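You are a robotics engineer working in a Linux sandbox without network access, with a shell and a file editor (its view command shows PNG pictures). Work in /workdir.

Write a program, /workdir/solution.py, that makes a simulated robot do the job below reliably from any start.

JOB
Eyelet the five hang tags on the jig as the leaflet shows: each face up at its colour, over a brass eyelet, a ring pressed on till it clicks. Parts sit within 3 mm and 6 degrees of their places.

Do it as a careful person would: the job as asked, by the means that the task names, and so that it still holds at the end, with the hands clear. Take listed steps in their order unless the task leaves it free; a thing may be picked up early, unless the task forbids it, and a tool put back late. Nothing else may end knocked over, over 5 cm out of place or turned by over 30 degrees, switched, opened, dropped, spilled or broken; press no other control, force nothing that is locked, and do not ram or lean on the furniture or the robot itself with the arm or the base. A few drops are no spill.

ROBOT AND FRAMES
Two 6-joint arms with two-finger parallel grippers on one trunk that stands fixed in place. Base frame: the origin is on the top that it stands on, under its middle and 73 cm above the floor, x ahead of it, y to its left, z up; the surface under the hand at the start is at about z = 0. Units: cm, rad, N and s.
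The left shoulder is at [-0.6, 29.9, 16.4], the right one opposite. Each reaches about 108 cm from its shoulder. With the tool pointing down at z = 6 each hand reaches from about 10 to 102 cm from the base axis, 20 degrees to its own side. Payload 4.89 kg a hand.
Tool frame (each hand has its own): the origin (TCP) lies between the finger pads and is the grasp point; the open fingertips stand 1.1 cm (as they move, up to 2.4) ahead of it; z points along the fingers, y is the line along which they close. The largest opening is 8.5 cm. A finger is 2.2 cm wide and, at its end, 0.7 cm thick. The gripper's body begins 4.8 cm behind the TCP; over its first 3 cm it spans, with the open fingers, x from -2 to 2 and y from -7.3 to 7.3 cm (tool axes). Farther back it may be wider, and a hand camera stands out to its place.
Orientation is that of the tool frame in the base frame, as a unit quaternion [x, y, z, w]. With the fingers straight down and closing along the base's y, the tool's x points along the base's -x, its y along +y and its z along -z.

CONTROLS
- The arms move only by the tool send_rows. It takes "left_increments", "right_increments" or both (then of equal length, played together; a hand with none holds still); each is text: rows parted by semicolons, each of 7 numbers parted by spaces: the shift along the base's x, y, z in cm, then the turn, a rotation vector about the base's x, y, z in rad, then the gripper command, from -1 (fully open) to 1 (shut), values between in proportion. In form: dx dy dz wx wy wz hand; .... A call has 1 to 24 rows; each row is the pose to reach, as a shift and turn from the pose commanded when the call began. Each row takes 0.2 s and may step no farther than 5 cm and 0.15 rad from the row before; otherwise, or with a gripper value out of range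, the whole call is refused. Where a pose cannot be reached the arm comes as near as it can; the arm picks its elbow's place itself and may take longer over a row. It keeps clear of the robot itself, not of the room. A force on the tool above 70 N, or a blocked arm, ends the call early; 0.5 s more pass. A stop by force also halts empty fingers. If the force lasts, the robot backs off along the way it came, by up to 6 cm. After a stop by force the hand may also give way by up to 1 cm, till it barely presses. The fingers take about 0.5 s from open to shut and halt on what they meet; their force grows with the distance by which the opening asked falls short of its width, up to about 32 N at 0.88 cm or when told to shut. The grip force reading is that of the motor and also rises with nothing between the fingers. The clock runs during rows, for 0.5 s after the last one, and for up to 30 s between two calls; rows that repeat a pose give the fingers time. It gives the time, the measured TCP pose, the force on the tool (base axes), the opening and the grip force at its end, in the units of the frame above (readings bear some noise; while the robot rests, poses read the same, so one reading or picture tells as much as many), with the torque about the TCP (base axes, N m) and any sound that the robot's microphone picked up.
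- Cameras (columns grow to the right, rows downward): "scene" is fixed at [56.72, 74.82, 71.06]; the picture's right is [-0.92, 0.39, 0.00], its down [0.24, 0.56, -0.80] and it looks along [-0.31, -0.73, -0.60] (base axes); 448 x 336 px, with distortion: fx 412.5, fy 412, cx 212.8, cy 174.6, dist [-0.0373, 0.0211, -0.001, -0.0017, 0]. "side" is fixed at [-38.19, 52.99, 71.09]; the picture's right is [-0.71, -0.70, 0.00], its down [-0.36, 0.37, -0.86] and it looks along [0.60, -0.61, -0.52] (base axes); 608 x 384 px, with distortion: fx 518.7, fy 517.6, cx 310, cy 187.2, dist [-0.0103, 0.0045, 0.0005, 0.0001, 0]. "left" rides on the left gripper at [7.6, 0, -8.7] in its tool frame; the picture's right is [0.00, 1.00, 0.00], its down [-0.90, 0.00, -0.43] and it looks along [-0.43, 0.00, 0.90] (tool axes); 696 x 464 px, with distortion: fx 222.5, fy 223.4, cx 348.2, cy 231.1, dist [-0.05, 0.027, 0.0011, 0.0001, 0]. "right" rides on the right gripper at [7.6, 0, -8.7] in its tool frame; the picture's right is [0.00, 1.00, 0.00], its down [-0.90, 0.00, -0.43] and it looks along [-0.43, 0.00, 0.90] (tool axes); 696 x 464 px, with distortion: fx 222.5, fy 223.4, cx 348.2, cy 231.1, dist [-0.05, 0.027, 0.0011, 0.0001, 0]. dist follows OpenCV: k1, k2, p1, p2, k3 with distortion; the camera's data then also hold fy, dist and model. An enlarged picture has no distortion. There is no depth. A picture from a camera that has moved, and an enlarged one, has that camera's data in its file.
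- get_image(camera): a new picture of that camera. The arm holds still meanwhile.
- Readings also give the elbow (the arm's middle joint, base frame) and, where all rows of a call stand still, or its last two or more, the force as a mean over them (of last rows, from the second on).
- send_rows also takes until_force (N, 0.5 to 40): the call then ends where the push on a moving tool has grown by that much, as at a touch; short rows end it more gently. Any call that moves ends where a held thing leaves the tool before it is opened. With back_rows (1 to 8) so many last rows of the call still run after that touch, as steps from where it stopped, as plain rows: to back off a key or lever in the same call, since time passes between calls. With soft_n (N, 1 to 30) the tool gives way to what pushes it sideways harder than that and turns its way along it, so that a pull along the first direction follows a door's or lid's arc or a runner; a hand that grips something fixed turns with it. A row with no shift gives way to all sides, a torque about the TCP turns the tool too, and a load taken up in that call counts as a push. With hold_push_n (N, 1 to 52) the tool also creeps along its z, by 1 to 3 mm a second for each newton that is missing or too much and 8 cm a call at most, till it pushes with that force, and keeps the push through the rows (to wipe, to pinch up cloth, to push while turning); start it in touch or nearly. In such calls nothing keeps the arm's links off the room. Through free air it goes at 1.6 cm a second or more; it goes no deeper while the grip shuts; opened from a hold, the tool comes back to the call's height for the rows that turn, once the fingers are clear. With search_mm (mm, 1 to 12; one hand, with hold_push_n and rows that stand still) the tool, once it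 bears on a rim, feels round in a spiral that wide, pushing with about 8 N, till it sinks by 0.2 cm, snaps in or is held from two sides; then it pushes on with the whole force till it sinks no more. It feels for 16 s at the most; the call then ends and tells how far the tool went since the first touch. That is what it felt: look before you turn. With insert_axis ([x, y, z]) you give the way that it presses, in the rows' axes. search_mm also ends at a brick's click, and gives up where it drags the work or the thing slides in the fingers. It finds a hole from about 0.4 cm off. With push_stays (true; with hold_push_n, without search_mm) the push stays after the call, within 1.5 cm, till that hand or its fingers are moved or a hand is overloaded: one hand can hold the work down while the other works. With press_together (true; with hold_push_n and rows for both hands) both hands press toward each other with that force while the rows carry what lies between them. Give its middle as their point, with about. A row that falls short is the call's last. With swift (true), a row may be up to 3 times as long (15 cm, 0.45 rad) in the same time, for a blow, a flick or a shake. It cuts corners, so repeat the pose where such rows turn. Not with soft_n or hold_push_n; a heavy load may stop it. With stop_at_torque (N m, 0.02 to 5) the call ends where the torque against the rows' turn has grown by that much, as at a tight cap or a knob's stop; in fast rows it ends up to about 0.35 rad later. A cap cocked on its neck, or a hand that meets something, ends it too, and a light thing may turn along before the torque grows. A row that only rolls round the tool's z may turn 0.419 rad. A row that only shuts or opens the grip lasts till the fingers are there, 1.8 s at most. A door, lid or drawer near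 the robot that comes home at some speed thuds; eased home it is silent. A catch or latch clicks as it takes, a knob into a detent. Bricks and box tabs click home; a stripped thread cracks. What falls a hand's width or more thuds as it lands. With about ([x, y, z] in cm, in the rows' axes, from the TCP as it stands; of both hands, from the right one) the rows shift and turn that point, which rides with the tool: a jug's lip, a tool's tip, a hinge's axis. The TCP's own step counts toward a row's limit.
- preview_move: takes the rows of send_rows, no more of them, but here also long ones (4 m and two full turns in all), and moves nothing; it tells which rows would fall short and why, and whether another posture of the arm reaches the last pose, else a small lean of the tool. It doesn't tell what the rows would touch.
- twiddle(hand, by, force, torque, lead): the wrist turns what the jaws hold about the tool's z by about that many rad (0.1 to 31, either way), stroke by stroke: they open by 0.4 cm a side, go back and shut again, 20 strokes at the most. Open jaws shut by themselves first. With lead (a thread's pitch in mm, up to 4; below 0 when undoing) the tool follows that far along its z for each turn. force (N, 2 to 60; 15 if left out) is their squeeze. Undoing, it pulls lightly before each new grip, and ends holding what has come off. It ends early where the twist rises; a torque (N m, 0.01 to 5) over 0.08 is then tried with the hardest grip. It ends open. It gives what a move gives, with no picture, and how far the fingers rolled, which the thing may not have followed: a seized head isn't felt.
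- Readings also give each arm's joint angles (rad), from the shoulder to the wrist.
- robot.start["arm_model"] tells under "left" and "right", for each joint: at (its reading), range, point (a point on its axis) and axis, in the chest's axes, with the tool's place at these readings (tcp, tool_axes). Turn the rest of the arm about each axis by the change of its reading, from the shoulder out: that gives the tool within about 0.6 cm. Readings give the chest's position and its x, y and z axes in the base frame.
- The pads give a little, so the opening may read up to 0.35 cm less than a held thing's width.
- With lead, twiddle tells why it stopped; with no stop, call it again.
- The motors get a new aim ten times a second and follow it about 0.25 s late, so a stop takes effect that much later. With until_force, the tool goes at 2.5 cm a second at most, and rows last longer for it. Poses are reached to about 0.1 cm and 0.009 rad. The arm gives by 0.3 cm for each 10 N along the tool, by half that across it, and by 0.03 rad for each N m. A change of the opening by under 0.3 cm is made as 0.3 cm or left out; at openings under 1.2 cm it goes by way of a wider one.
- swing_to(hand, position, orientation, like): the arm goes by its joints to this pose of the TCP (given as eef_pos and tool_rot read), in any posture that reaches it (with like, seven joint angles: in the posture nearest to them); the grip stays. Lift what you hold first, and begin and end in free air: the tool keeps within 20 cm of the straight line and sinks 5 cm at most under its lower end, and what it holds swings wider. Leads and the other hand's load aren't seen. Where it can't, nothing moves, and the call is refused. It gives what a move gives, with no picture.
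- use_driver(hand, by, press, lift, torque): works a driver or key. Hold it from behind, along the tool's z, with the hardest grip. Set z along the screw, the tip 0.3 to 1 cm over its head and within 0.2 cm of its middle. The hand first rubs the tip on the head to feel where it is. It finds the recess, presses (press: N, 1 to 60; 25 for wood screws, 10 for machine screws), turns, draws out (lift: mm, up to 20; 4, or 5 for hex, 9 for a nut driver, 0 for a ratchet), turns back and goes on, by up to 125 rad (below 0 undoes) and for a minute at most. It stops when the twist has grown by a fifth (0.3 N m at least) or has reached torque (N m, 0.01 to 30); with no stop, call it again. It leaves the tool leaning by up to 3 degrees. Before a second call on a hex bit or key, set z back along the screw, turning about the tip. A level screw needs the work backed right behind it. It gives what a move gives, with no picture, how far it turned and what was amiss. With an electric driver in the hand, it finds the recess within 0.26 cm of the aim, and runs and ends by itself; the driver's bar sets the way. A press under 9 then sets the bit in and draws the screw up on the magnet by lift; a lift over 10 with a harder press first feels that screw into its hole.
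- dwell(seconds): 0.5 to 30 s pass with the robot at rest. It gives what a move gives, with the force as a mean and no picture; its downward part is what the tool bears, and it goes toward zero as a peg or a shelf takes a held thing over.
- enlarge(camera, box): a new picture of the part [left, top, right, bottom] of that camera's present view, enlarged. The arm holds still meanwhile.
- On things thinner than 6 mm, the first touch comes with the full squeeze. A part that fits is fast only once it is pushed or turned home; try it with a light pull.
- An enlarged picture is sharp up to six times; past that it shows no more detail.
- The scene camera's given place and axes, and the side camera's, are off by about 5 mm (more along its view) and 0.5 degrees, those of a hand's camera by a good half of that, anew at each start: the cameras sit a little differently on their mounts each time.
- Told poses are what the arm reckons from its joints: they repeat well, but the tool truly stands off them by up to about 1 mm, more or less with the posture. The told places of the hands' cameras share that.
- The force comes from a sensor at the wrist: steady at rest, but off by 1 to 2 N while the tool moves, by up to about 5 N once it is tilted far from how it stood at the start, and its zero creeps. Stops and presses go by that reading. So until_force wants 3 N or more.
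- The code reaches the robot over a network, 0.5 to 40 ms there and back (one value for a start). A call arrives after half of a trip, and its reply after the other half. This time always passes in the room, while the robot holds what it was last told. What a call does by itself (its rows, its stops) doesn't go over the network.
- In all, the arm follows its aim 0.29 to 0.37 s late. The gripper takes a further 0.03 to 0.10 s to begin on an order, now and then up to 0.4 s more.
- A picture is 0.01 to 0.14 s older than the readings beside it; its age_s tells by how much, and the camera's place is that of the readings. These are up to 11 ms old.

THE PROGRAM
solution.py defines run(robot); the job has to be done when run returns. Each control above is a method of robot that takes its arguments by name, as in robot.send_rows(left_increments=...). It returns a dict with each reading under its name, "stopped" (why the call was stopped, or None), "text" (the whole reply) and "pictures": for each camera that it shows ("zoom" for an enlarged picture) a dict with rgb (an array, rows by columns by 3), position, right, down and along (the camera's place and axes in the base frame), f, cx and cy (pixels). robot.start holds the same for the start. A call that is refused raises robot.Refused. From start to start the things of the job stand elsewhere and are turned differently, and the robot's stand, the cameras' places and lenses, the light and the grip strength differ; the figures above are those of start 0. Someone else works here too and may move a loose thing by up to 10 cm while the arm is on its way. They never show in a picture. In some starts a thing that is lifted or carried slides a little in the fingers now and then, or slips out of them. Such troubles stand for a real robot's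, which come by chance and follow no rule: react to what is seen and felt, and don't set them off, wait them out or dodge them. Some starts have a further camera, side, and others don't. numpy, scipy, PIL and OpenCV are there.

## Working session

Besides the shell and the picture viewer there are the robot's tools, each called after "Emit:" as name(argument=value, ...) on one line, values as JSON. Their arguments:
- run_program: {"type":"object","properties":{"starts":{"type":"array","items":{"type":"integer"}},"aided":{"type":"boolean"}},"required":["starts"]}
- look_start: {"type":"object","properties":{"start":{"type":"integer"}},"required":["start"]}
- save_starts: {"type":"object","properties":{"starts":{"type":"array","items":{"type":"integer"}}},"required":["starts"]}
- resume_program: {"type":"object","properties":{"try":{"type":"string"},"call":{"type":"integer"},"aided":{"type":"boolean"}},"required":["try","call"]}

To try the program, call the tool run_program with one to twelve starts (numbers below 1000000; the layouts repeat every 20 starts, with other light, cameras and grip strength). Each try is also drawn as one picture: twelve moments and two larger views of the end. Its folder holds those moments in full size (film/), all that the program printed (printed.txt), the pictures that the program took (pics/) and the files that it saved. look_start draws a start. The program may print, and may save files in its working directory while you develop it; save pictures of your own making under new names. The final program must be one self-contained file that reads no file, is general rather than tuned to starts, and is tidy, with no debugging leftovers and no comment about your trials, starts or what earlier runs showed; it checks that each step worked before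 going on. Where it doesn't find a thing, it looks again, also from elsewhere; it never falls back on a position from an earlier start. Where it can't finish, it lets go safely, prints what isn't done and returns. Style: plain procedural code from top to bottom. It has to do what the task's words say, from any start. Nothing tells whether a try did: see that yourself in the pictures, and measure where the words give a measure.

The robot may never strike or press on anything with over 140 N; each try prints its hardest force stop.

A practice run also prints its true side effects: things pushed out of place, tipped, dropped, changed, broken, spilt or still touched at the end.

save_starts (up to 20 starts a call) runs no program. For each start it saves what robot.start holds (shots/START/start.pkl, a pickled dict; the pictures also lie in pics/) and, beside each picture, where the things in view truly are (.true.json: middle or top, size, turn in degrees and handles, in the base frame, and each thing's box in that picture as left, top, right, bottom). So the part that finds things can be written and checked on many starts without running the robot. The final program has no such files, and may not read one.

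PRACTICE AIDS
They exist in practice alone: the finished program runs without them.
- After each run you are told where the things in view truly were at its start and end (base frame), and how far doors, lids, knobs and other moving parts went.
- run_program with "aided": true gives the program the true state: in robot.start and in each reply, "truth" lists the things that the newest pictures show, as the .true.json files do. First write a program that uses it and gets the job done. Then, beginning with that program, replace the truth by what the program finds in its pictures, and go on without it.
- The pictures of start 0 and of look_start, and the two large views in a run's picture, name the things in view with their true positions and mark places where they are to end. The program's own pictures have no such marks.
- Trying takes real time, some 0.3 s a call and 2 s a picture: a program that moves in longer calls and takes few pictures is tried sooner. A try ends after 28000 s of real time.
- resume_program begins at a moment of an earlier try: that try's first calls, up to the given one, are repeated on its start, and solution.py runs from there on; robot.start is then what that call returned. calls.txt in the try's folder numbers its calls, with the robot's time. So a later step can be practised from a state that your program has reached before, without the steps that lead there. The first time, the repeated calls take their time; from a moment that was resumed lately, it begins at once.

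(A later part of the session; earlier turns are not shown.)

Emit:
run_program(starts=[200,201,202,203,204,205])

```text
start 200: the program ran to its end; ended at 1836 s after 1199 calls; force stops 0; side effects: none; picture: runs/021_start200/film.png
truly, at the start (base frame, cm): eyelet jig middle [26.7, 0.7, 2.3], turned 41.0 degrees; brass eyelet middle [23.8, -18.6, 1.2], turned 43.0 degrees; red hang tag middle [23.8, 28.2, 1.6], turned -87.0 degrees; brass eyelet middle [16.3, -23.6, 1.2], turned 29.0 degrees; yellow hang tag middle [36.8, 21.0, 1.6], turned -92.0 degrees; brass eyelet middle [17.2, -36.1, 1.2], turned 40.0 degrees; green hang tag middle [23.8, 35.4, 1.6], turned -88.0 degrees; brass eyelet middle [26.3, -22.5, 1.2], turned -90.0 degrees; blue hang tag middle [23.8, 21.0, 1.6], turned -93.0 degrees; brass eyelet middle [26.6, -32.7, 1.2], turned -49.0 degrees; white hang tag middle [36.8, 28.2, 1.6], turned -89.0 degrees; black snap ring middle [29.9, -18.4, 1.1], turned 82.0 degrees; black snap ring middle [32.3, -28.0, 1.1], turned -90.0 degrees; black snap ring middle [32.7, -39.4, 1.1], turned -7.0 degrees; black snap ring middle [41.6, -21.8, 1.1], turned -16.0 degrees; black snap ring middle [42.2, -29.4, 1.1], turned -73.0 degrees
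truly, at the end (base frame, cm): eyelet jig middle [26.7, 0.7, 2.3], turned 41.0 degrees; brass eyelet middle [19.3, -0.6, 3.6], turned 86.0 degrees; red hang tag middle [29.0, 26.1, 1.3], turned -112.0 degrees; brass eyelet middle [14.5, -4.7, 3.6], turned 70.0 degrees; yellow hang tag middle [33.3, 16.8, 1.6], turned -50.0 degrees; green hang tag middle [26.4, 0.9, 3.3], turned 40.0 degrees; brass eyelet middle [33.9, 11.9, 3.6], turned -75.0 degrees; blue hang tag middle [26.0, 23.1, 1.5], turned -96.0 degrees; brass eyelet middle [29.1, 7.8, 3.6], turned 15.0 degrees; white hang tag middle [36.1, 9.3, 3.3], turned 40.0 degrees; black snap ring middle [33.9, 11.9, 3.9], turned 116.0 degrees; black snap ring middle [32.3, -28.0, 1.1], turned -90.0 degrees; black snap ring middle [24.2, 3.6, 3.9], turned 77.0 degrees; black snap ring middle [41.6, -21.8, 1.1], turned -15.0 degrees; black snap ring middle [42.2, -29.4, 1.1], turned -73.0 degrees
Not done at station 1: tag not laid, ring not laid, ring not pressed home
Not done at station 2: tag not laid, ring not laid, ring not pressed home
Not done at station 4: tag not laid, ring not laid, ring not pressed home

start 201: the program ran to its end; ended at 871 s after 697 calls; force stops 0; side effects: none; picture: runs/021_start201/film.png
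truly, at the start (base frame, cm): eyelet jig middle [24.5, 0.5, 2.1], turned 8.0 degrees; brass eyelet middle [10.1, -21.6, 0.6], turned 69.0 degrees; red hang tag middle [23.8, 28.2, 1.6], turned -87.0 degrees; brass eyelet middle [0.1, -25.2, 0.6], turned -137.0 degrees; yellow hang tag middle [36.8, 21.0, 1.6], turned -92.0 degrees; brass eyelet middle [24.2, -34.6, 1.2], turned -7.0 degrees; green hang tag middle [23.8, 35.4, 1.6], turned -88.0 degrees; brass eyelet middle [26.3, -22.5, 1.2], turned -90.0 degrees; blue hang tag middle [23.8, 21.0, 1.6], turned -93.0 degrees; brass eyelet middle [27.0, -29.0, 1.2], turned 87.0 degrees; white hang tag middle [36.8, 28.2, 1.6], turned -89.0 degrees; black snap ring middle [32.3, -22.5, 1.1], turned -90.0 degrees; black snap ring middle [32.3, -28.0, 1.1], turned -90.0 degrees; black snap ring middle [30.3, -35.4, 1.1], turned 73.0 degrees; black snap ring middle [39.9, -20.7, 1.1], turned -166.0 degrees; black snap ring middle [39.9, -31.5, 1.1], turned -87.0 degrees
truly, at the end (base frame, cm): eyelet jig middle [24.5, 0.5, 2.1], turned 8.0 degrees; brass eyelet middle [17.6, 3.4, 3.4], turned 43.0 degrees; red hang tag middle [11.7, -0.8, 3.1], turned 8.0 degrees; brass eyelet middle [11.3, 2.5, 3.4], turned -172.0 degrees; yellow hang tag middle [18.1, 0.0, 3.1], turned 8.0 degrees; brass eyelet middle [24.0, 4.3, 3.5], turned 46.0 degrees; green hang tag middle [24.4, 1.0, 3.2], turned 8.0 degrees; brass eyelet middle [36.6, 6.1, 3.6], turned -60.0 degrees; blue hang tag middle [30.7, 1.8, 3.2], turned 8.0 degrees; brass eyelet middle [30.3, 5.2, 3.5], turned 142.0 degrees; white hang tag middle [37.1, 2.7, 3.3], turned 8.0 degrees; black snap ring middle [30.3, 5.2, 3.8], turned -58.0 degrees; black snap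 ring middle [17.6, 3.4, 3.7], turned -37.0 degrees; black snap ring middle [11.3, 2.5, 3.6], turned 172.0 degrees; black snap ring middle [36.6, 6.1, 3.9], turned -135.0 degrees; black snap ring middle [24.0, 4.3, 3.7], turned -34.0 degrees

start 202: the program ran to its end; ended at 794 s after 588 calls; force stops 0; side effects: none; picture: runs/021_start202/film.png
truly, at the start (base frame, cm): eyelet jig middle [28.9, 6.9, 2.2], turned 144.0 degrees; brass eyelet middle [21.4, -18.3, 1.2], turned -18.0 degrees; red hang tag middle [28.8, 33.2, 1.6], turned -87.0 degrees; brass eyelet middle [15.9, -16.9, 0.6], turned -100.0 degrees; yellow hang tag middle [41.8, 26.0, 1.6], turned -92.0 degrees; brass eyelet middle [23.2, -32.3, 1.2], turned 44.0 degrees; green hang tag middle [28.8, 40.4, 1.6], turned -88.0 degrees; brass eyelet middle [27.4, -17.2, 1.2], turned -143.0 degrees; blue hang tag middle [28.8, 26.0, 1.6], turned -93.0 degrees; brass eyelet middle [31.3, -23.0, 1.2], turned -90.0 degrees; white hang tag middle [41.8, 33.2, 1.6], turned -89.0 degrees; black snap ring middle [34.9, -15.4, 1.1], turned 70.0 degrees; black snap ring middle [36.0, -22.8, 1.1], turned -90.0 degrees; black snap ring middle [33.4, -31.5, 1.1], turned 174.0 degrees; black snap ring middle [42.6, -16.1, 1.1], turned 171.0 degrees; black snap ring middle [43.6, -26.2, 1.1], turned 14.0 degrees
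truly, at the end (base frame, cm): eyelet jig middle [28.9, 6.9, 2.2], turned 144.0 degrees; brass eyelet middle [31.9, 0.1, 3.6], turned 13.0 degrees; red hang tag middle [39.0, -1.0, 3.3], turned 144.0 degrees; brass eyelet middle [37.0, -3.7, 3.6], turned -128.0 degrees; yellow hang tag middle [33.9, 2.8, 3.3], turned 144.0 degrees; brass eyelet middle [16.4, 11.5, 3.4], turned 111.0 degrees; green hang tag middle [28.7, 6.5, 3.2], turned 144.0 degrees; brass eyelet middle [26.7, 3.8, 3.5], turned -114.0 degrees; blue hang tag middle [23.6, 10.4, 3.1], turned 143.0 degrees; brass eyelet middle [21.5, 7.7, 3.4], turned -59.0 degrees; white hang tag middle [18.5, 14.1, 3.1], turned 144.0 degrees; black snap ring middle [26.7, 3.8, 3.7], turned 101.0 degrees; black snap ring middle [31.9, 0.1, 3.8], turned -37.0 degrees; black snap ring middle [37.0, -3.7, 3.9], turned -155.0 degrees; black snap ring middle [21.5, 7.7, 3.7], turned 106.0 degrees; black snap ring middle [16.4, 11.5, 3.6], turned 90.0 degrees

start 203: the program ran to its end; ended at 887 s after 669 calls; force stops 0; side effects: none; picture: runs/021_start203/film.png
truly, at the start (base frame, cm): eyelet jig middle [27.2, 4.5, 2.1], turned 146.0 degrees; brass eyelet middle [23.2, -17.4, 1.2], turned -20.0 degrees; red hang tag middle [28.8, 33.2, 1.6], turned -87.0 degrees; brass eyelet middle [15.0, -14.9, 0.6], turned 124.0 degrees; yellow hang tag middle [41.8, 26.0, 1.6], turned -92.0 degrees; brass eyelet middle [24.3, -30.2, 1.2], turned -99.0 degrees; green hang tag middle [28.8, 40.4, 1.6], turned -88.0 degrees; brass eyelet middle [31.3, -17.5, 1.2], turned -90.0 degrees; blue hang tag middle [28.8, 26.0, 1.6], turned -93.0 degrees; brass eyelet middle [29.2, -24.8, 1.2],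 turned 162.0 degrees; white hang tag middle [41.8, 33.2, 1.6], turned -89.0 degrees; black snap ring middle [37.3, -17.5, 1.1], turned -90.0 degrees; black snap ring middle [37.3, -23.0, 1.1], turned -90.0 degrees; black snap ring middle [36.2, -36.9, 0.8], turned 119.0 degrees; black snap ring middle [42.8, -17.5, 1.1], turned -90.0 degrees; black snap ring middle [43.2, -23.9, 1.1], turned -100.0 degrees
truly, at the end (base frame, cm): eyelet jig middle [27.2, 4.5, 2.1], turned 146.0 degrees; brass eyelet middle [25.1, 1.4, 3.5], turned 13.0 degrees; red hang tag middle [37.6, -3.1, 3.3], turned 146.0 degrees; brass eyelet middle [35.7, -5.9, 3.6], turned 110.0 degrees; yellow hang tag middle [32.3, 0.6, 3.2], turned 146.0 degrees; brass eyelet middle [14.5, 8.6, 3.3], turned -29.0 degrees; green hang tag middle [27.1, 4.2, 3.2], turned 146.0 degrees; brass eyelet middle [30.3, -2.2, 3.5], turned -80.0 degrees; blue hang tag middle [21.7, 7.7, 3.1], turned 145.0 degrees; brass eyelet middle [19.8, 5.0, 3.4], turned -147.0 degrees; white hang tag middle [16.5, 11.4, 3.0], turned 146.0 degrees; black snap ring middle [30.3, -2.2, 3.8], turned -79.0 degrees; black snap ring middle [35.7, -5.9, 3.9], turned -57.0 degrees; black snap ring middle [19.8, 5.0, 3.6], turned -171.0 degrees; black snap ring middle [25.1, 1.4, 3.7], turned -46.0 degrees; black snap ring middle [14.5, 8.6, 3.6], turned -45.0 degrees

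start 204: the program ran to its end; ended at 725 s after 565 calls; force stops 0; side effects: none; picture: runs/021_start204/film.png
truly, at the start (base frame, cm): eyelet jig middle [29.6, 9.0, 2.3], turned -90.0 degrees; brass eyelet middle [12.9, -8.3, 0.6], turned -155.0 degrees; red hang tag middle [28.8, 38.2, 1.6], turned -87.0 degrees; brass eyelet middle [20.3, -21.2, 1.0], turned 144.0 degrees; yellow hang tag middle [41.8, 31.0, 1.6], turned -92.0 degrees; brass eyelet middle [29.7, -27.4, 1.2], turned -95.0 degrees; green hang tag middle [28.8, 45.4, 1.6], turned -88.0 degrees; brass eyelet middle [31.3, -12.5, 1.2], turned -90.0 degrees; blue hang tag middle [28.8, 31.0, 1.6], turned -93.0 degrees; brass eyelet middle [31.3, -18.0, 1.2], turned -90.0 degrees; white hang tag middle [41.8, 38.2, 1.6], turned -89.0 degrees; black snap ring middle [37.3, -12.5, 1.1], turned -90.0 degrees; black snap ring middle [37.3, -18.0, 1.1], turned -90.0 degrees; black snap ring middle [35.4, -22.8, 1.1], turned -69.0 degrees; black snap ring middle [42.3, -5.1, 1.1], turned -124.0 degrees; black snap ring middle [45.2, -15.1, 1.1], turned 76.0 degrees
truly, at the end (base frame, cm): eyelet jig middle [29.6, 9.0, 2.3], turned -90.0 degrees; brass eyelet middle [33.5, 21.8, 3.6], turned -155.0 degrees; red hang tag middle [30.1, 21.8, 3.3], turned -90.0 degrees; brass eyelet middle [33.4, 15.4, 3.6], turned 147.0 degrees; yellow hang tag middle [30.0, 15.3, 3.3], turned -90.0 degrees; brass eyelet middle [33.5, -3.8, 3.6], turned -51.0 degrees; green hang tag middle [30.1, 8.9, 3.3], turned -90.0 degrees; brass eyelet middle [33.4, 9.0, 3.6], turned -69.0 degrees; blue hang tag middle [30.0, 2.6, 3.3], turned -89.0 degrees; brass eyelet middle [33.5, 2.6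, 3.6], turned -69.0 degrees; white hang tag middle [30.1, -3.8, 3.3], turned -90.0 degrees; black snap ring middle [33.4, 9.0, 3.9], turned -67.0 degrees; black snap ring middle [33.4, 15.4, 3.9], turned -68.0 degrees; black snap ring middle [33.5, 21.8, 3.9], turned -14.0 degrees; black snap ring middle [33.5, -3.8, 3.9], turned -101.0 degrees; black snap ring middle [33.5, 2.6, 3.9], turned 96.0 degrees

start 205: the program ran to its end; ended at 850 s after 662 calls; force stops 0; side effects: none; picture: runs/021_start205/film.png
truly, at the start (base frame, cm): eyelet jig middle [28.8, 8.2, 2.1], turned -179.0 degrees; brass eyelet middle [26.0, -9.9, 1.2], turned -111.0 degrees; red hang tag middle [28.8, 38.2, 1.6], turned -87.0 degrees; brass eyelet middle [25.8, -18.0, 1.2], turned -90.0 degrees; yellow hang tag middle [41.8, 31.0, 1.6], turned -92.0 degrees; brass eyelet middle [27.5, -25.2, 1.2], turned 145.0 degrees; green hang tag middle [28.8, 45.4, 1.6], turned -88.0 degrees; brass eyelet middle [31.3, -12.5, 1.2], turned -90.0 degrees; blue hang tag middle [28.8, 31.0, 1.6], turned -93.0 degrees; brass eyelet middle [30.8, -16.9, 1.2], turned 25.0 degrees; white hang tag middle [41.8, 38.2, 1.6], turned -89.0 degrees; black snap ring middle [36.7, -14.2, 1.1], turned -117.0 degrees; black snap ring middle [37.2, -19.6, 1.1], turned 22.0 degrees; black snap ring middle [37.3, -23.5, 1.1], turned -90.0 degrees; black snap ring middle [43.5, -5.7, 1.1], turned 97.0 degrees; black snap ring middle [47.9, -17.4, 1.1], turned 3.0 degrees
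truly, at the end (base frame, cm): eyelet jig middle [28.8, 8.2, 2.1], turned -179.0 degrees; brass eyelet middle [28.9, 4.4, 3.5], turned -111.0 degrees; red hang tag middle [41.5, 7.9, 3.3], turned -178.0 degrees; brass eyelet middle [22.5, 4.2, 3.4], turned -68.0 degrees; yellow hang tag middle [35.2, 7.8, 3.2], turned -179.0 degrees; brass eyelet middle [16.1, 4.1, 3.4], turned -142.0 degrees; green hang tag middle [28.8, 7.7, 3.2], turned -179.0 degrees; brass eyelet middle [41.6, 4.6, 3.6], turned -66.0 degrees; blue hang tag middle [22.4, 7.5, 3.1], turned -179.0 degrees; brass eyelet middle [35.2, 4.5, 3.5], turned 49.0 degrees; white hang tag middle [16.0, 7.4, 3.0], turned -178.0 degrees; black snap ring middle [28.9, 4.4, 3.7], turned -94.0 degrees; black snap ring middle [41.6, 4.6, 3.9], turned 17.0 degrees; black snap ring middle [35.2, 4.5, 3.8], turned 14.0 degrees; black snap ring middle [22.5, 4.2, 3.7], turned 121.0 degrees; black snap ring middle [16.1, 4.1, 3.6], turned 50.0 degrees
```

```bash
cd /workdir; python3 dev/story.py 021_start200 0tag 1tag 3tag | cut -c1-1700 | head -8; for s in 201 202 203 204 205; do echo == $s; python3 dev/story.py 021_start$s | grep -E "F@.*F@|SLIDE|ASIDE" | cut -c1-700; done
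```

```text
0 tag: v069=.92(27.2 28.4 1.54 t0.00) take:T@c275 DROP[27.6 21.5 9.7] lay:F@c278 [look v070] v071=.88(28.1 21.6 1.56 t0.03) v072=.94(28.0 21.5 1.77 t0.02) take:F@c292 [look v073] v074=.85(29.4 21.9 1.62 t0.06) v075=.92(29.3 21.9 1.73 t0.03) take:F@c306 [look v076] v077=.89(30.1 22.4 1.49 t0.07) v078=.93(30.1 22.4 1.42 t0.07) take:F@c320 [look v079] v080=.90(30.3 22.7 0.99 t0.17) 
1 tag: v081=.93(40.1 20.9 1.55 t0.01) take:T@c334 DROP[34.8 13.2 9.7] lay:F@c337 [look v082] v083=.73(37.1 19.5 1.35 t0.50) v084=.93(37.0 19.4 1.58 t0.48) take:F@c351 [look v085] v086=.95(37.0 19.4 1.61 t0.49) SLIDE_CLEAR [look v087] v088=.94(36.8 19.2 1.56 t0.47) v089=.96(36.8 19.1 1.57 t0.47) take:F@c375 [look v090] v091=.95(36.8 19.1 1.56 t0.47) SLIDE_CLEAR [look v092] v093=.96(36.4 19.2 1.54 t0.46) v094=.94(36.4 19.2 1.55 t0.46) take:F@c401 [look v095] v096=.96(36.4 19.2 1.56 t0.45) SLIDE_CLEAR [look v097] v098=.95(36.3 19.2 1.54 t0.45) v099=.91(36.3 19.2 1.52 t0.45) take:F@c427 [look v100] v101=.95(36.2 19.2 1.54 t0.45) SLIDE_CLEAR [look v102] v103=.96(36.2 19.2 1.54 t0.45) v104=.91(36.2 19.2 1.53 t0.45) take:F@c455 [look v105] v106=.96(36.2 19.2 1.55 t0.45) SLIDE_CLEAR [look v107] v108=.96(36.1 19.1 1.55 t0.45) v109=.95(36.2 19.1 1.55 t0.45) take:F@c481 
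3 tag: v119=.48 take:F@c525 [look v120] v121=.51(28.4 21.8 1.07 t0.38) [look v122] v123=.71(28.4 21.6 1.18 t0.15) v124=.71(28.4 21.6 1.15 t0.16) take:F@c544 [look v125] [look v126] [look v127] [look v128] [look v129] [look v130] v131=.35 [look v132] v133=.43 v134=.45 [look v135] [look v136] [look v137] [look v138] [look v139] [look v140] [look v141] [look v142] [look v143] 
0 tag: SLIDE_CLEAR [look v168] v169=.84(28.0 23.1 1.55 t0.05) v170=.38 [look v171] [look v172] [look v173] [look v174] [look v175] [look v176] [look v177] [look v178] [look v179] [look v180] [look v181] [look v182] [look v183] [look v184] [look v185] v186=.91(27.9 23.0 1.72 t0.04) take:F@c793 [look v187] v188=.84(28.5 24.0 1.98 t0.14) [look v189] [look v190] [look v191] [look v192] [look v193] [look v194] v195=.49 [look v196] [look v197] [look v198] [look v199] [look v200] [look v201] [look v202] [look v203] [look v204] SLIDE_CLEAR [look v205] v206=.84(30.2 22.5 1.66 t0.07) [look v207] v208=.46 [look v209] v210=.55(28.1 21.6 1.76 t0.08) [look v211] v212=.47 [look v213] v214=.43 [look v215] [look v216] [look v217] v218=.45 [look v219] [look v220] [look v221] [look v222] [look v223] [look v224] [look v225] [look v226] v227=.94(30.2 22.4 1.69 t0.03) take:F@c939 [look v228] v229=.87(30.4 22.9 1.61 t0.06) v230=.92(28.0 21.4 1.37 t0.06) v231=.92(30.4 22.8 1.67 t0.03) take:F@c954 [look v232] v233=.85(30.5 23.3 1.56 t0.07) v234=.93(30.5 23.2 1.60 t0.04) take:F@c970 [look v235] v236=.89(30.7 23.4 0.96 t0.15) SLIDE_CLEAR [look v237] v238=.86(31.8 24.0 0.85 t0.13) v239=.91(31.7 24.0 0.80 t0.13) take:F@c996 [look v240] v241=.86(31.9 24.3 0.82 t0.12) SLIDE_CLEAR [look v242] v243=.86(31.9 24.3 0.82 t0.12) SLIDE_CLEAR [look v244] v245=.86(32.0 24.3 0.80 t0.12) v246=.92(32.0 24.3 0.82 t0.12) DROP[27.4 26.2 5.8] take:T@c1034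 lay:F@c1034 [look v247] v248=.86(32.0 24.6 0.79 t0.12) v249=.93(32.1 24.5 0.78 t0.12) take:F@c1048 
1 tag: SLIDE_CLEAR [look v250] v251=.96(36.1 19.1 1.54 t0.45) v252=.83(32.1 24.9 0.81 t0.13) SLIDE_CLEAR [look v253] v254=.97(36.1 19.0 1.54 t0.45) SLIDE_CLEAR [look v255] v256=.96(36.0 19.0 1.54 t0.45) SLIDE_CLEAR [look v257] v258=.96(36.0 19.0 1.54 t0.45) SLIDE_CLEAR [look v259] v260=.96(35.9 19.0 1.54 t0.45) SLIDE_CLEAR [look v261] v262=.96(35.9 19.0 1.51 t0.45) 
3 tag: v263=.73(29.2 22.6 1.28 t0.09) take:F@c1115
== 201
2 tag: v074=.92(27.2 35.4 1.54 t0.00) take:T@c289 DROP[25. 19.9 9.7] lay:F@c292 [look v075] v076=.92(26.2 22.5 1.58 t0.01) v077=.95(26.1 22.5 1.68 t0.00) take:F@c306 [look v078] v079=.97(26.2 21.9 1.68 t0.01) v080=.94(26.2 21.9 1.65 t0.01) SLIP@c318 take:F@c320 [look v081] v082=.96(26.0 22.1 1.71 t0.01) v083=.92(26.1 22.1 1.66 t0.01) take:F@c334 [look v084] v085=.94(25.9 22.4 1.68 t0.01) v086=.94(25.9 22.4 1.68 t0.00) take:F@c348 [look v087] v088=.95(25.2 21.6 1.99 t0.14) v089=.94(25.3 21.6 1.99 t0.15) SLIP@c360 take:F@c362 [look v090] v091=.94(24.9 21.9 2.06 t0.15) SLIDE_CLEAR [look v092] v093=.94(24.8 19.1 1.60 t0.10) v094=.94(24.9 19.0 1.63 t0.10) take:T@c387 thread!0.421 lay:T@c398 
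3 tag: v099=.22 take:F@c402 [look v100] v101=.96(26.3 18.6 1.42 t0.10) v102=.95(26.4 18.6 1.40 t0.10) DROP[25.1 17.5 6.9] take:T@c416 lay:F@c416 [look v103] v104=.92(26.4 18.5 1.42 t0.10) v105=.95(26.5 18.5 1.40 t0.10) take:T@c429 thread!0.953 thread!0.537 lay:T@c449 
0 ring: v126=.73(30.3 -35.4 0.60 t0.00) DROP[ 30.3 -35.4  7.1] take:T@c518 lay:F@c518 [look v127] v128=.65(30.2 -35.1 0.66 t0.34) v129=.73(30.4 -35.4 0.69 t0.16) take:F@c528 v130=.72(30.3 -35.4 0.59 t0.00) take:F@c532 v131=.74(30.3 -35.4 0.63 t0.00) take:T@c541 lay:T@c553 press:T@c565 
== 202
3 ring: v120=.77(42.6 -16.1 0.63 t0.00) take:T@c511 DROP[37. -5.9 10. ] lay:F@c514 [look v121] v122=.73(39.1 -9.3 0.31 t0.18) v123=.71(39.1 -9.2 0.79 t0.00) take:F@c522 v124=.70(39.1 -9.1 0.63 t0.00) take:T@c531 lay:T@c542 press:T@c554 
== 203
0 tag: v063=.91(32.2 33.4 1.49 t0.01) take:T@c214 DROP[36. 17.5 9.8] lay:F@c217 [look v064] v065=.81(36.3 18.1 0.81 t0.13) v066=.93(36.3 18.1 0.77 t0.14) take:T@c230 DROP[33.5 1.8 10.1] lay:F@c233 [look v067] v068=.90(34.3 3.2 3.79 t0.39) v069=.96(34.4 3.1 3.87 t0.39) take:F@c255 [look v070] v071=.96(34.3 3.1 3.76 t0.39) SLIDE_CLEAR [look v072] v073=.96(34.3 3.2 3.64 t0.37) v074=.90(34.2 3.1 3.58 t0.35) take:T@c281 lay:T@c292 
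2 tag: v087=.90(32.2 40.5 1.49 t0.01) take:T@c337 DROP[35.6 32.7 9.6] lay:F@c340 [look v088] v089=.80(35.8 34.4 1.43 t0.01) v090=.92(35.8 34.2 1.64 t0.02) take:T@c353 DROP[37.3 19.7 9.6] lay:F@c356 [look v091] v092=.76(38.0 20.6 0.65 t0.17) v093=.90(37.9 20.5 0.87 t0.16) take:T@c370 lay:T@c381 
4 tag: v106=.98(45.2 33.2 1.52 t0.00) take:T@c427 DROP[33.8 15.3 9.6] lay:F@c430 [look v107] v108=.85(35.5 15.7 0.58 t0.03) v109=.91(35.5 15.7 0.62 t0.00) take:F@c444 [look v110] v111=.87(35.9 16.0 0.56 t0.01) v112=.89(35.9 16.0 0.56 t0.01) take:T@c457 lay:T@c468 
2 ring: v129=.79(42.8 -17.5 0.67 t0.00) take:T@c542 DROP[ 41.4 -14.9  9.7] lay:F@c545 [look v130] v131=.75(42.5 -17.3 0.07 t0.15) v132=.74(42.6 -17.1 0.64 t0.00) take:F@c553 v133=.77(42.6 -17.1 0.68 t0.00) take:T@c562 lay:T@c573 press:T@c586 
== 204
0 tag: v056=.94(32.2 38.4 1.54 t0.00) take:T@c195 DROP[34. 25.8 9.8] lay:F@c198 [look v057] v058=.85(34.8 30.4 1.71 t0.04) v059=.95(34.8 30.3 1.72 t0.00) take:T@c211 SLIP@c213 lay:F@c213 [look v060] v061=.93(34.3 18.7 2.72 t0.25) v062=.94(34.3 18.7 2.72 t0.24) take:T@c226 lay:T@c237 
== 205
1 tag: v077=.99(45.2 30.9 1.44 t0.00) take:T@c270 DROP[40.7 19.7 9.7] lay:F@c273 [look v078] v079=.85(42.3 20.6 0.46 t0.04) v080=.94(42.3 20.6 0.54 t0.00) SLIP@c286 take:T@c286 lay:F@c286 [look v081] v082=.85(42.3 21.6 0.51 t0.03) v083=.93(42.3 21.6 0.57 t0.00) take:T@c299 SLIP@c301 lay:F@c301 [look v084] v085=.85(41.4 5.7 3.87 t0.06) v086=.94(41.4 5.7 4.15 t0.07) take:T@c315 thread!0.902 lay:T@c335 
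3 tag: v102=.96(32.2 30.9 1.44 t0.00) take:T@c380 DROP[32.5 20.6 9.6] lay:F@c383 [look v103] v104=.85(33.5 21.9 0.46 t0.04) v105=.95(33.5 21.9 0.53 t0.01) take:F@c397 [look v106] v107=.87(33.7 22.2 0.47 t0.03) v108=.93(33.8 22.2 0.51 t0.01) take:T@c410 SLIP@c412 lay:F@c412 [look v109] v110=.88(32.0 17.1 0.44 t0.02) v111=.95(32.0 17.1 0.53 t0.00) take:T@c425 thread!0.967 lay:T@c445 
```

View /workdir/runs/021_start200/film.png

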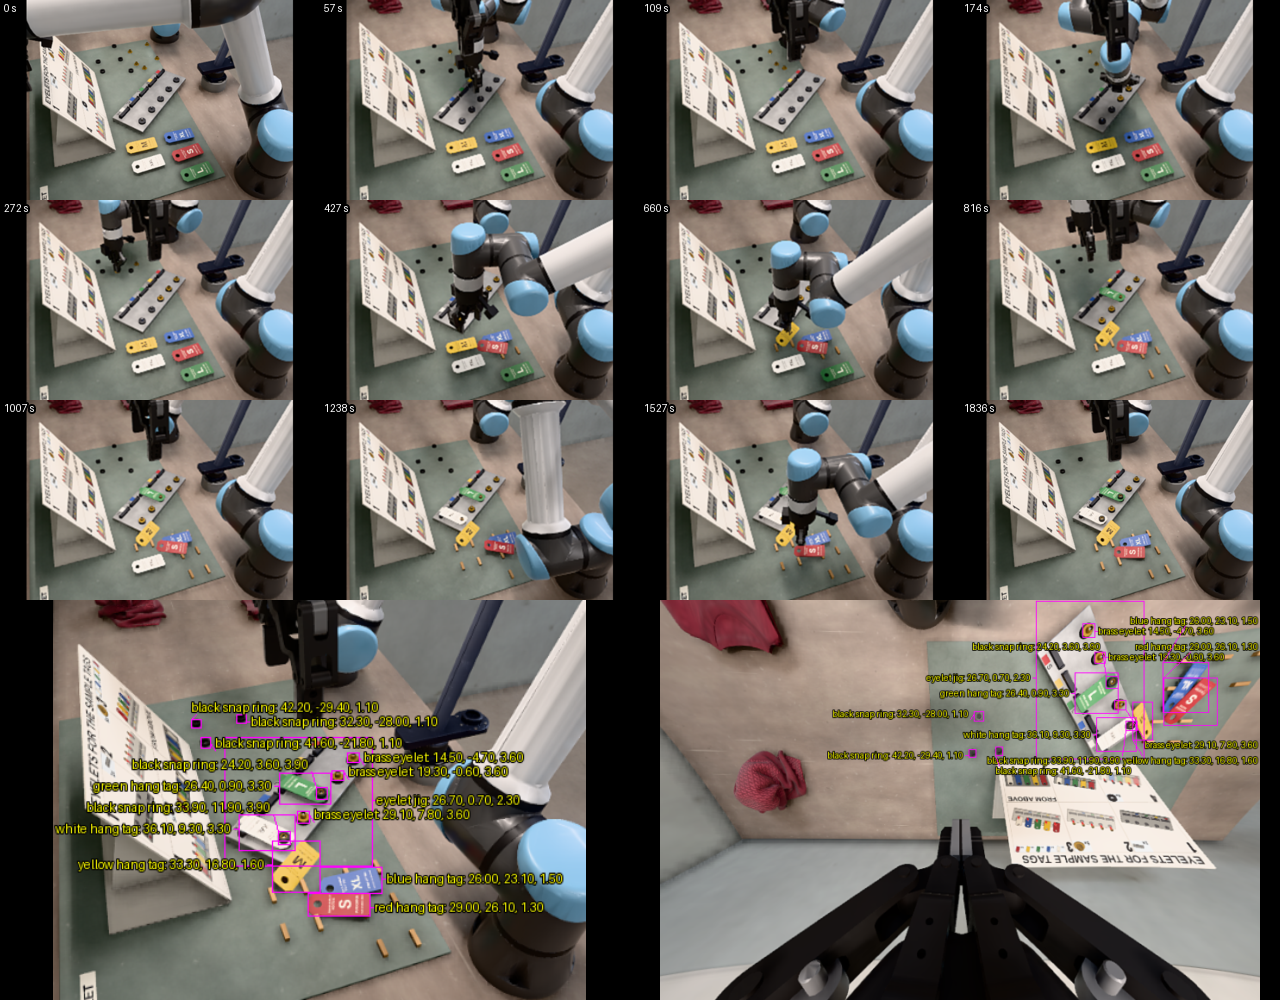

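```bash
cd /workdir; ls; ls dev dev/src; wc -l dev/src/*; cat dev/build.sh; cat dev/src/00_head.py dev/src/10_geometry.py
```

```text
__pycache__
dev
pics
runs
shots
solution.py
start0
dev:
base.py
build.sh
dbg.py
drop.py
ed.py
exp1.py
exp2.py
exp3.py
exp4.py
exp5.py
geo.py
geo_jig.py
geo_parts.py
lay.py
lay2.py
lib.py
m.png
m2.png
mont.py
rect.py
sc0.png
sc1.png
show.py
src
src_v1
story.py
sum.py
t1.py
t2.py
t3.py
t4.py
t5.py
t6.py

dev/src:
00_head.py
10_geometry.py
20_shapes.py
30_vision.py
40_motion.py
50_plan.py
60_find.py
70_steps.py
80_run.py
   59 dev/src/00_head.py
   82 dev/src/10_geometry.py
  172 dev/src/20_shapes.py
  181 dev/src/30_vision.py
  119 dev/src/40_motion.py
  262 dev/src/50_plan.py
  322 dev/src/60_find.py
  307 dev/src/70_steps.py
   77 dev/src/80_run.py
 1581 total
#!/bin/bash
# build.sh [extra files]: concatenates the sources (and development extras) into solution.py
cd /workdir; cat dev/src/*.py "$@" > solution.py; python3 -m py_compile solution.py && wc -l solution.py
"""Eyelets five hang tags on the jig: eyelets onto the pins, tags over them, rings pressed on.

Units are cm, rad and N. Everything is found with the two hand cameras, by fitting shapes to edges.
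"""
import cv2
import numpy as np
from numpy.linalg import inv
from scipy.optimize import linear_sum_assignment
from scipy.spatial.transform import Rotation

UP = np.array([0.0, 0.0, 1.0])

# Sizes of the parts.
FLANGE_R, FLANGE_H = 1.08, 0.2
BARREL_R, SHOULDER_H, LIP_R, BORE_R, EYELET_H = 0.595, 1.09, 0.51, 0.41, 1.2
RING_R, RING_BORE_R, RING_H = 1.08, 0.645, 0.9
TAG_W, TAG_H, TAG_NOSE, TAG_TAIL, TAG_CUT, HOLE_R = 4.2, 0.2, 1.5, 8.3, 0.9, 0.655
MAT_H, STAND_H, STAND_BARS, BAR_HALF = 0.6, 0.9, (-1.65, -7.0), (0.4, 1.4)
LEAFLET_HALF, LEAFLET_H, LEAFLET_SLOPE = 21.0, 27.0, 0.42

# Sizes of the jig, from the middle of its plate's top.
PLATE_HALF, PLATE_H = (16.5, 6.4), 1.6
STATIONS, STATION_X = range(5), 6.4 * np.arange(-2, 3)
ANVIL_Y, ANVIL_R, ANVIL_H, PIN_R, PIN_TIP_R, PIN_TOP = 3.75, 1.29, 0.8, 0.37, 0.2, 1.7
REST_Y, REST_HALF, REST_H, EAR_X = -3.65, (2.7, 0.59), 0.98, 2.45
PATCH_AT, PATCH_HALF = (-1.2, -5.55), (1.0, 0.73)

# The robot.
HANDS = ("left", "right")
SIDE = {"left": 1, "right": -1}
FULL_OPENING, PAD_HALF = 8.5, 1.1
WRIST_BACK, WRIST_SIDE = 24.2, 13.3  # the wrist's middle: behind the TCP, and beside the arm's plane
WRIST_REACH, ROLL_LIMIT = (24.6, 91.0), 2.98
GIVE, PRESS_LIMIT = 0.03, 54.0  # cm that the arm gives for each N; the hardest press
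EDGE_ERROR = 2.0  # px; generous, as neighbouring edge points err together

# The parts in the leaflet's order: the width gripped, the fingertips' height over the part's foot and how much
# higher they may stay, where along it they grip, and how far over the anvil its seat and its peg's top lie.
PARTS = {
    "eyelet": dict(width=2 * BARREL_R, tips=0.42, spare=0.35, grip_x=0.0, seat=0.0, peg=PIN_TOP - ANVIL_H),
    "tag": dict(width=TAG_W, tips=-0.45, spare=0.7, grip_x=-1.0, seat=FLANGE_H, peg=EYELET_H),
    "ring": dict(width=2 * RING_R, tips=0.32, spare=0.35, grip_x=0.0, seat=FLANGE_H + TAG_H, peg=EYELET_H),
}
HOVER, TRAVEL_Z = 5.0, 9.5
PITCHES = (0.0, 0.15, -0.15, 0.3, -0.3, 0.45, -0.45, 0.6, -0.6, 0.75, 0.9, 1.05)

# Round parts: how they may come to rest (lean, directions tried, handicap), the height of their widest place,
# and circles on them that show their colour.
LEANS = {"eyelet": ((0, 1, 0), (0.45, 8, 0.02), (2.07, 24, 0.06), (1.1, 16, 0.08), (np.pi, 1, 0.2)),
         "ring": ((0, 1, 0), (0.45, 8, 0.02), (np.pi / 2, 24, 0.08), (1.0, 16, 0.08))}
WAIST = {"eyelet": FLANGE_H / 2, "ring": RING_H / 2}
FILLINGS = {"eyelet": ((0.85, FLANGE_H + 0.01), (BARREL_R + 0.01, 0.7), (0.75, -0.01)),
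            "ring": ((0.86, RING_H + 0.01), (RING_R + 0.01, 0.45))}
JIG_SPREAD = (1.0, 1.0, 1.0, 0.02, 0.02, 0.1)

# Places (x, y, height, yaw) from which the hands look over the table.
OUTLOOKS = [(36, 28, 22, 0.0), (34, -27, 22, 0.0), (22, -20, 22, -1.4), (32, -38, 22, -1.2), (30, -52, 22, -1.2),
            (22, 20, 22, 1.4), (30, 52, 22, 1.2), (34, -3, 22, 0.0), (22, -3, 22, 2.0), (48, -40, 22, 0.0),
            (48, 40, 22, 0.0), (22, -66, 22, -2.4), (22, 66, 22, 2.4)]


# ---------------------------------------------------------------- poses (4 x 4 matrices)

def frame(position=(0, 0, 0), turn=(0, 0, 0)):
    pose = np.eye(4)
    pose[:3, :3] = Rotation.from_rotvec(turn).as_matrix()
    pose[:3, 3] = position
    return pose


def carry(pose, points):
    return np.asarray(points, float) @ pose[:3, :3].T + pose[:3, 3]


def shifted(pose, shift):
    return frame(shift) @ pose


def nudged(pose, step):
    """The pose shifted by step[:3] and turned about its own origin by step[3:6], in base axes."""
    return frame(pose[:3, 3] + step[:3], step[3:6]) @ frame(-pose[:3, 3]) @ pose


def change(old, new):
    """The step with which nudged() takes old to new."""
    turn = Rotation.from_matrix(new[:3, :3] @ old[:3, :3].T).as_rotvec()
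    return np.r_[new[:3, 3] - old[:3, 3], turn]


def stepped(pose, step):
    """The pose shifted by step[:3] and turned by step[3:6], in its own axes."""
    return pose @ frame(step[:3], step[3:6])


def spun(angle):
    return frame(turn=(0, 0, angle))


def direction(angle):
    return np.array([np.cos(angle), np.sin(angle), 0.0])


def bearing(vector):
    return np.arctan2(vector[1], vector[0])


def around(count):
    return np.arange(count) * 2 * np.pi / count


def wrapped(angle):
    return (angle + np.pi) % (2 * np.pi) - np.pi


def tilt(pose):
    return np.arccos(np.clip(pose[2, 2], -1, 1))


def lean_to(axis):
    """The shortest turn that takes the upward direction to axis."""
    across = np.cross(UP, axis)
    return across * np.arctan2(np.linalg.norm(across), axis[2]) / (np.linalg.norm(across) + 1e-12)


def turned_like(pose, model):
    """A round thing's pose, spun about its axis to face as the model does."""
    return pose @ spun(bearing(pose[:3, :3].T @ model[:3, 0]))


def apart(a, b):
    """Level distance between two poses."""
    return np.hypot(*(a[:2, 3] - b[:2, 3]))


def tool_pose(position, yaw, pitch=0.0):
    """Fingers down and the camera behind them as seen along yaw; pitch leans the wrist forward."""
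    return frame(position, (0, 0, yaw)) @ frame(turn=(0, np.pi + pitch, 0))


def tool_yaw(tool):
    return bearing(tool[:3, 1]) - np.pi / 2
```

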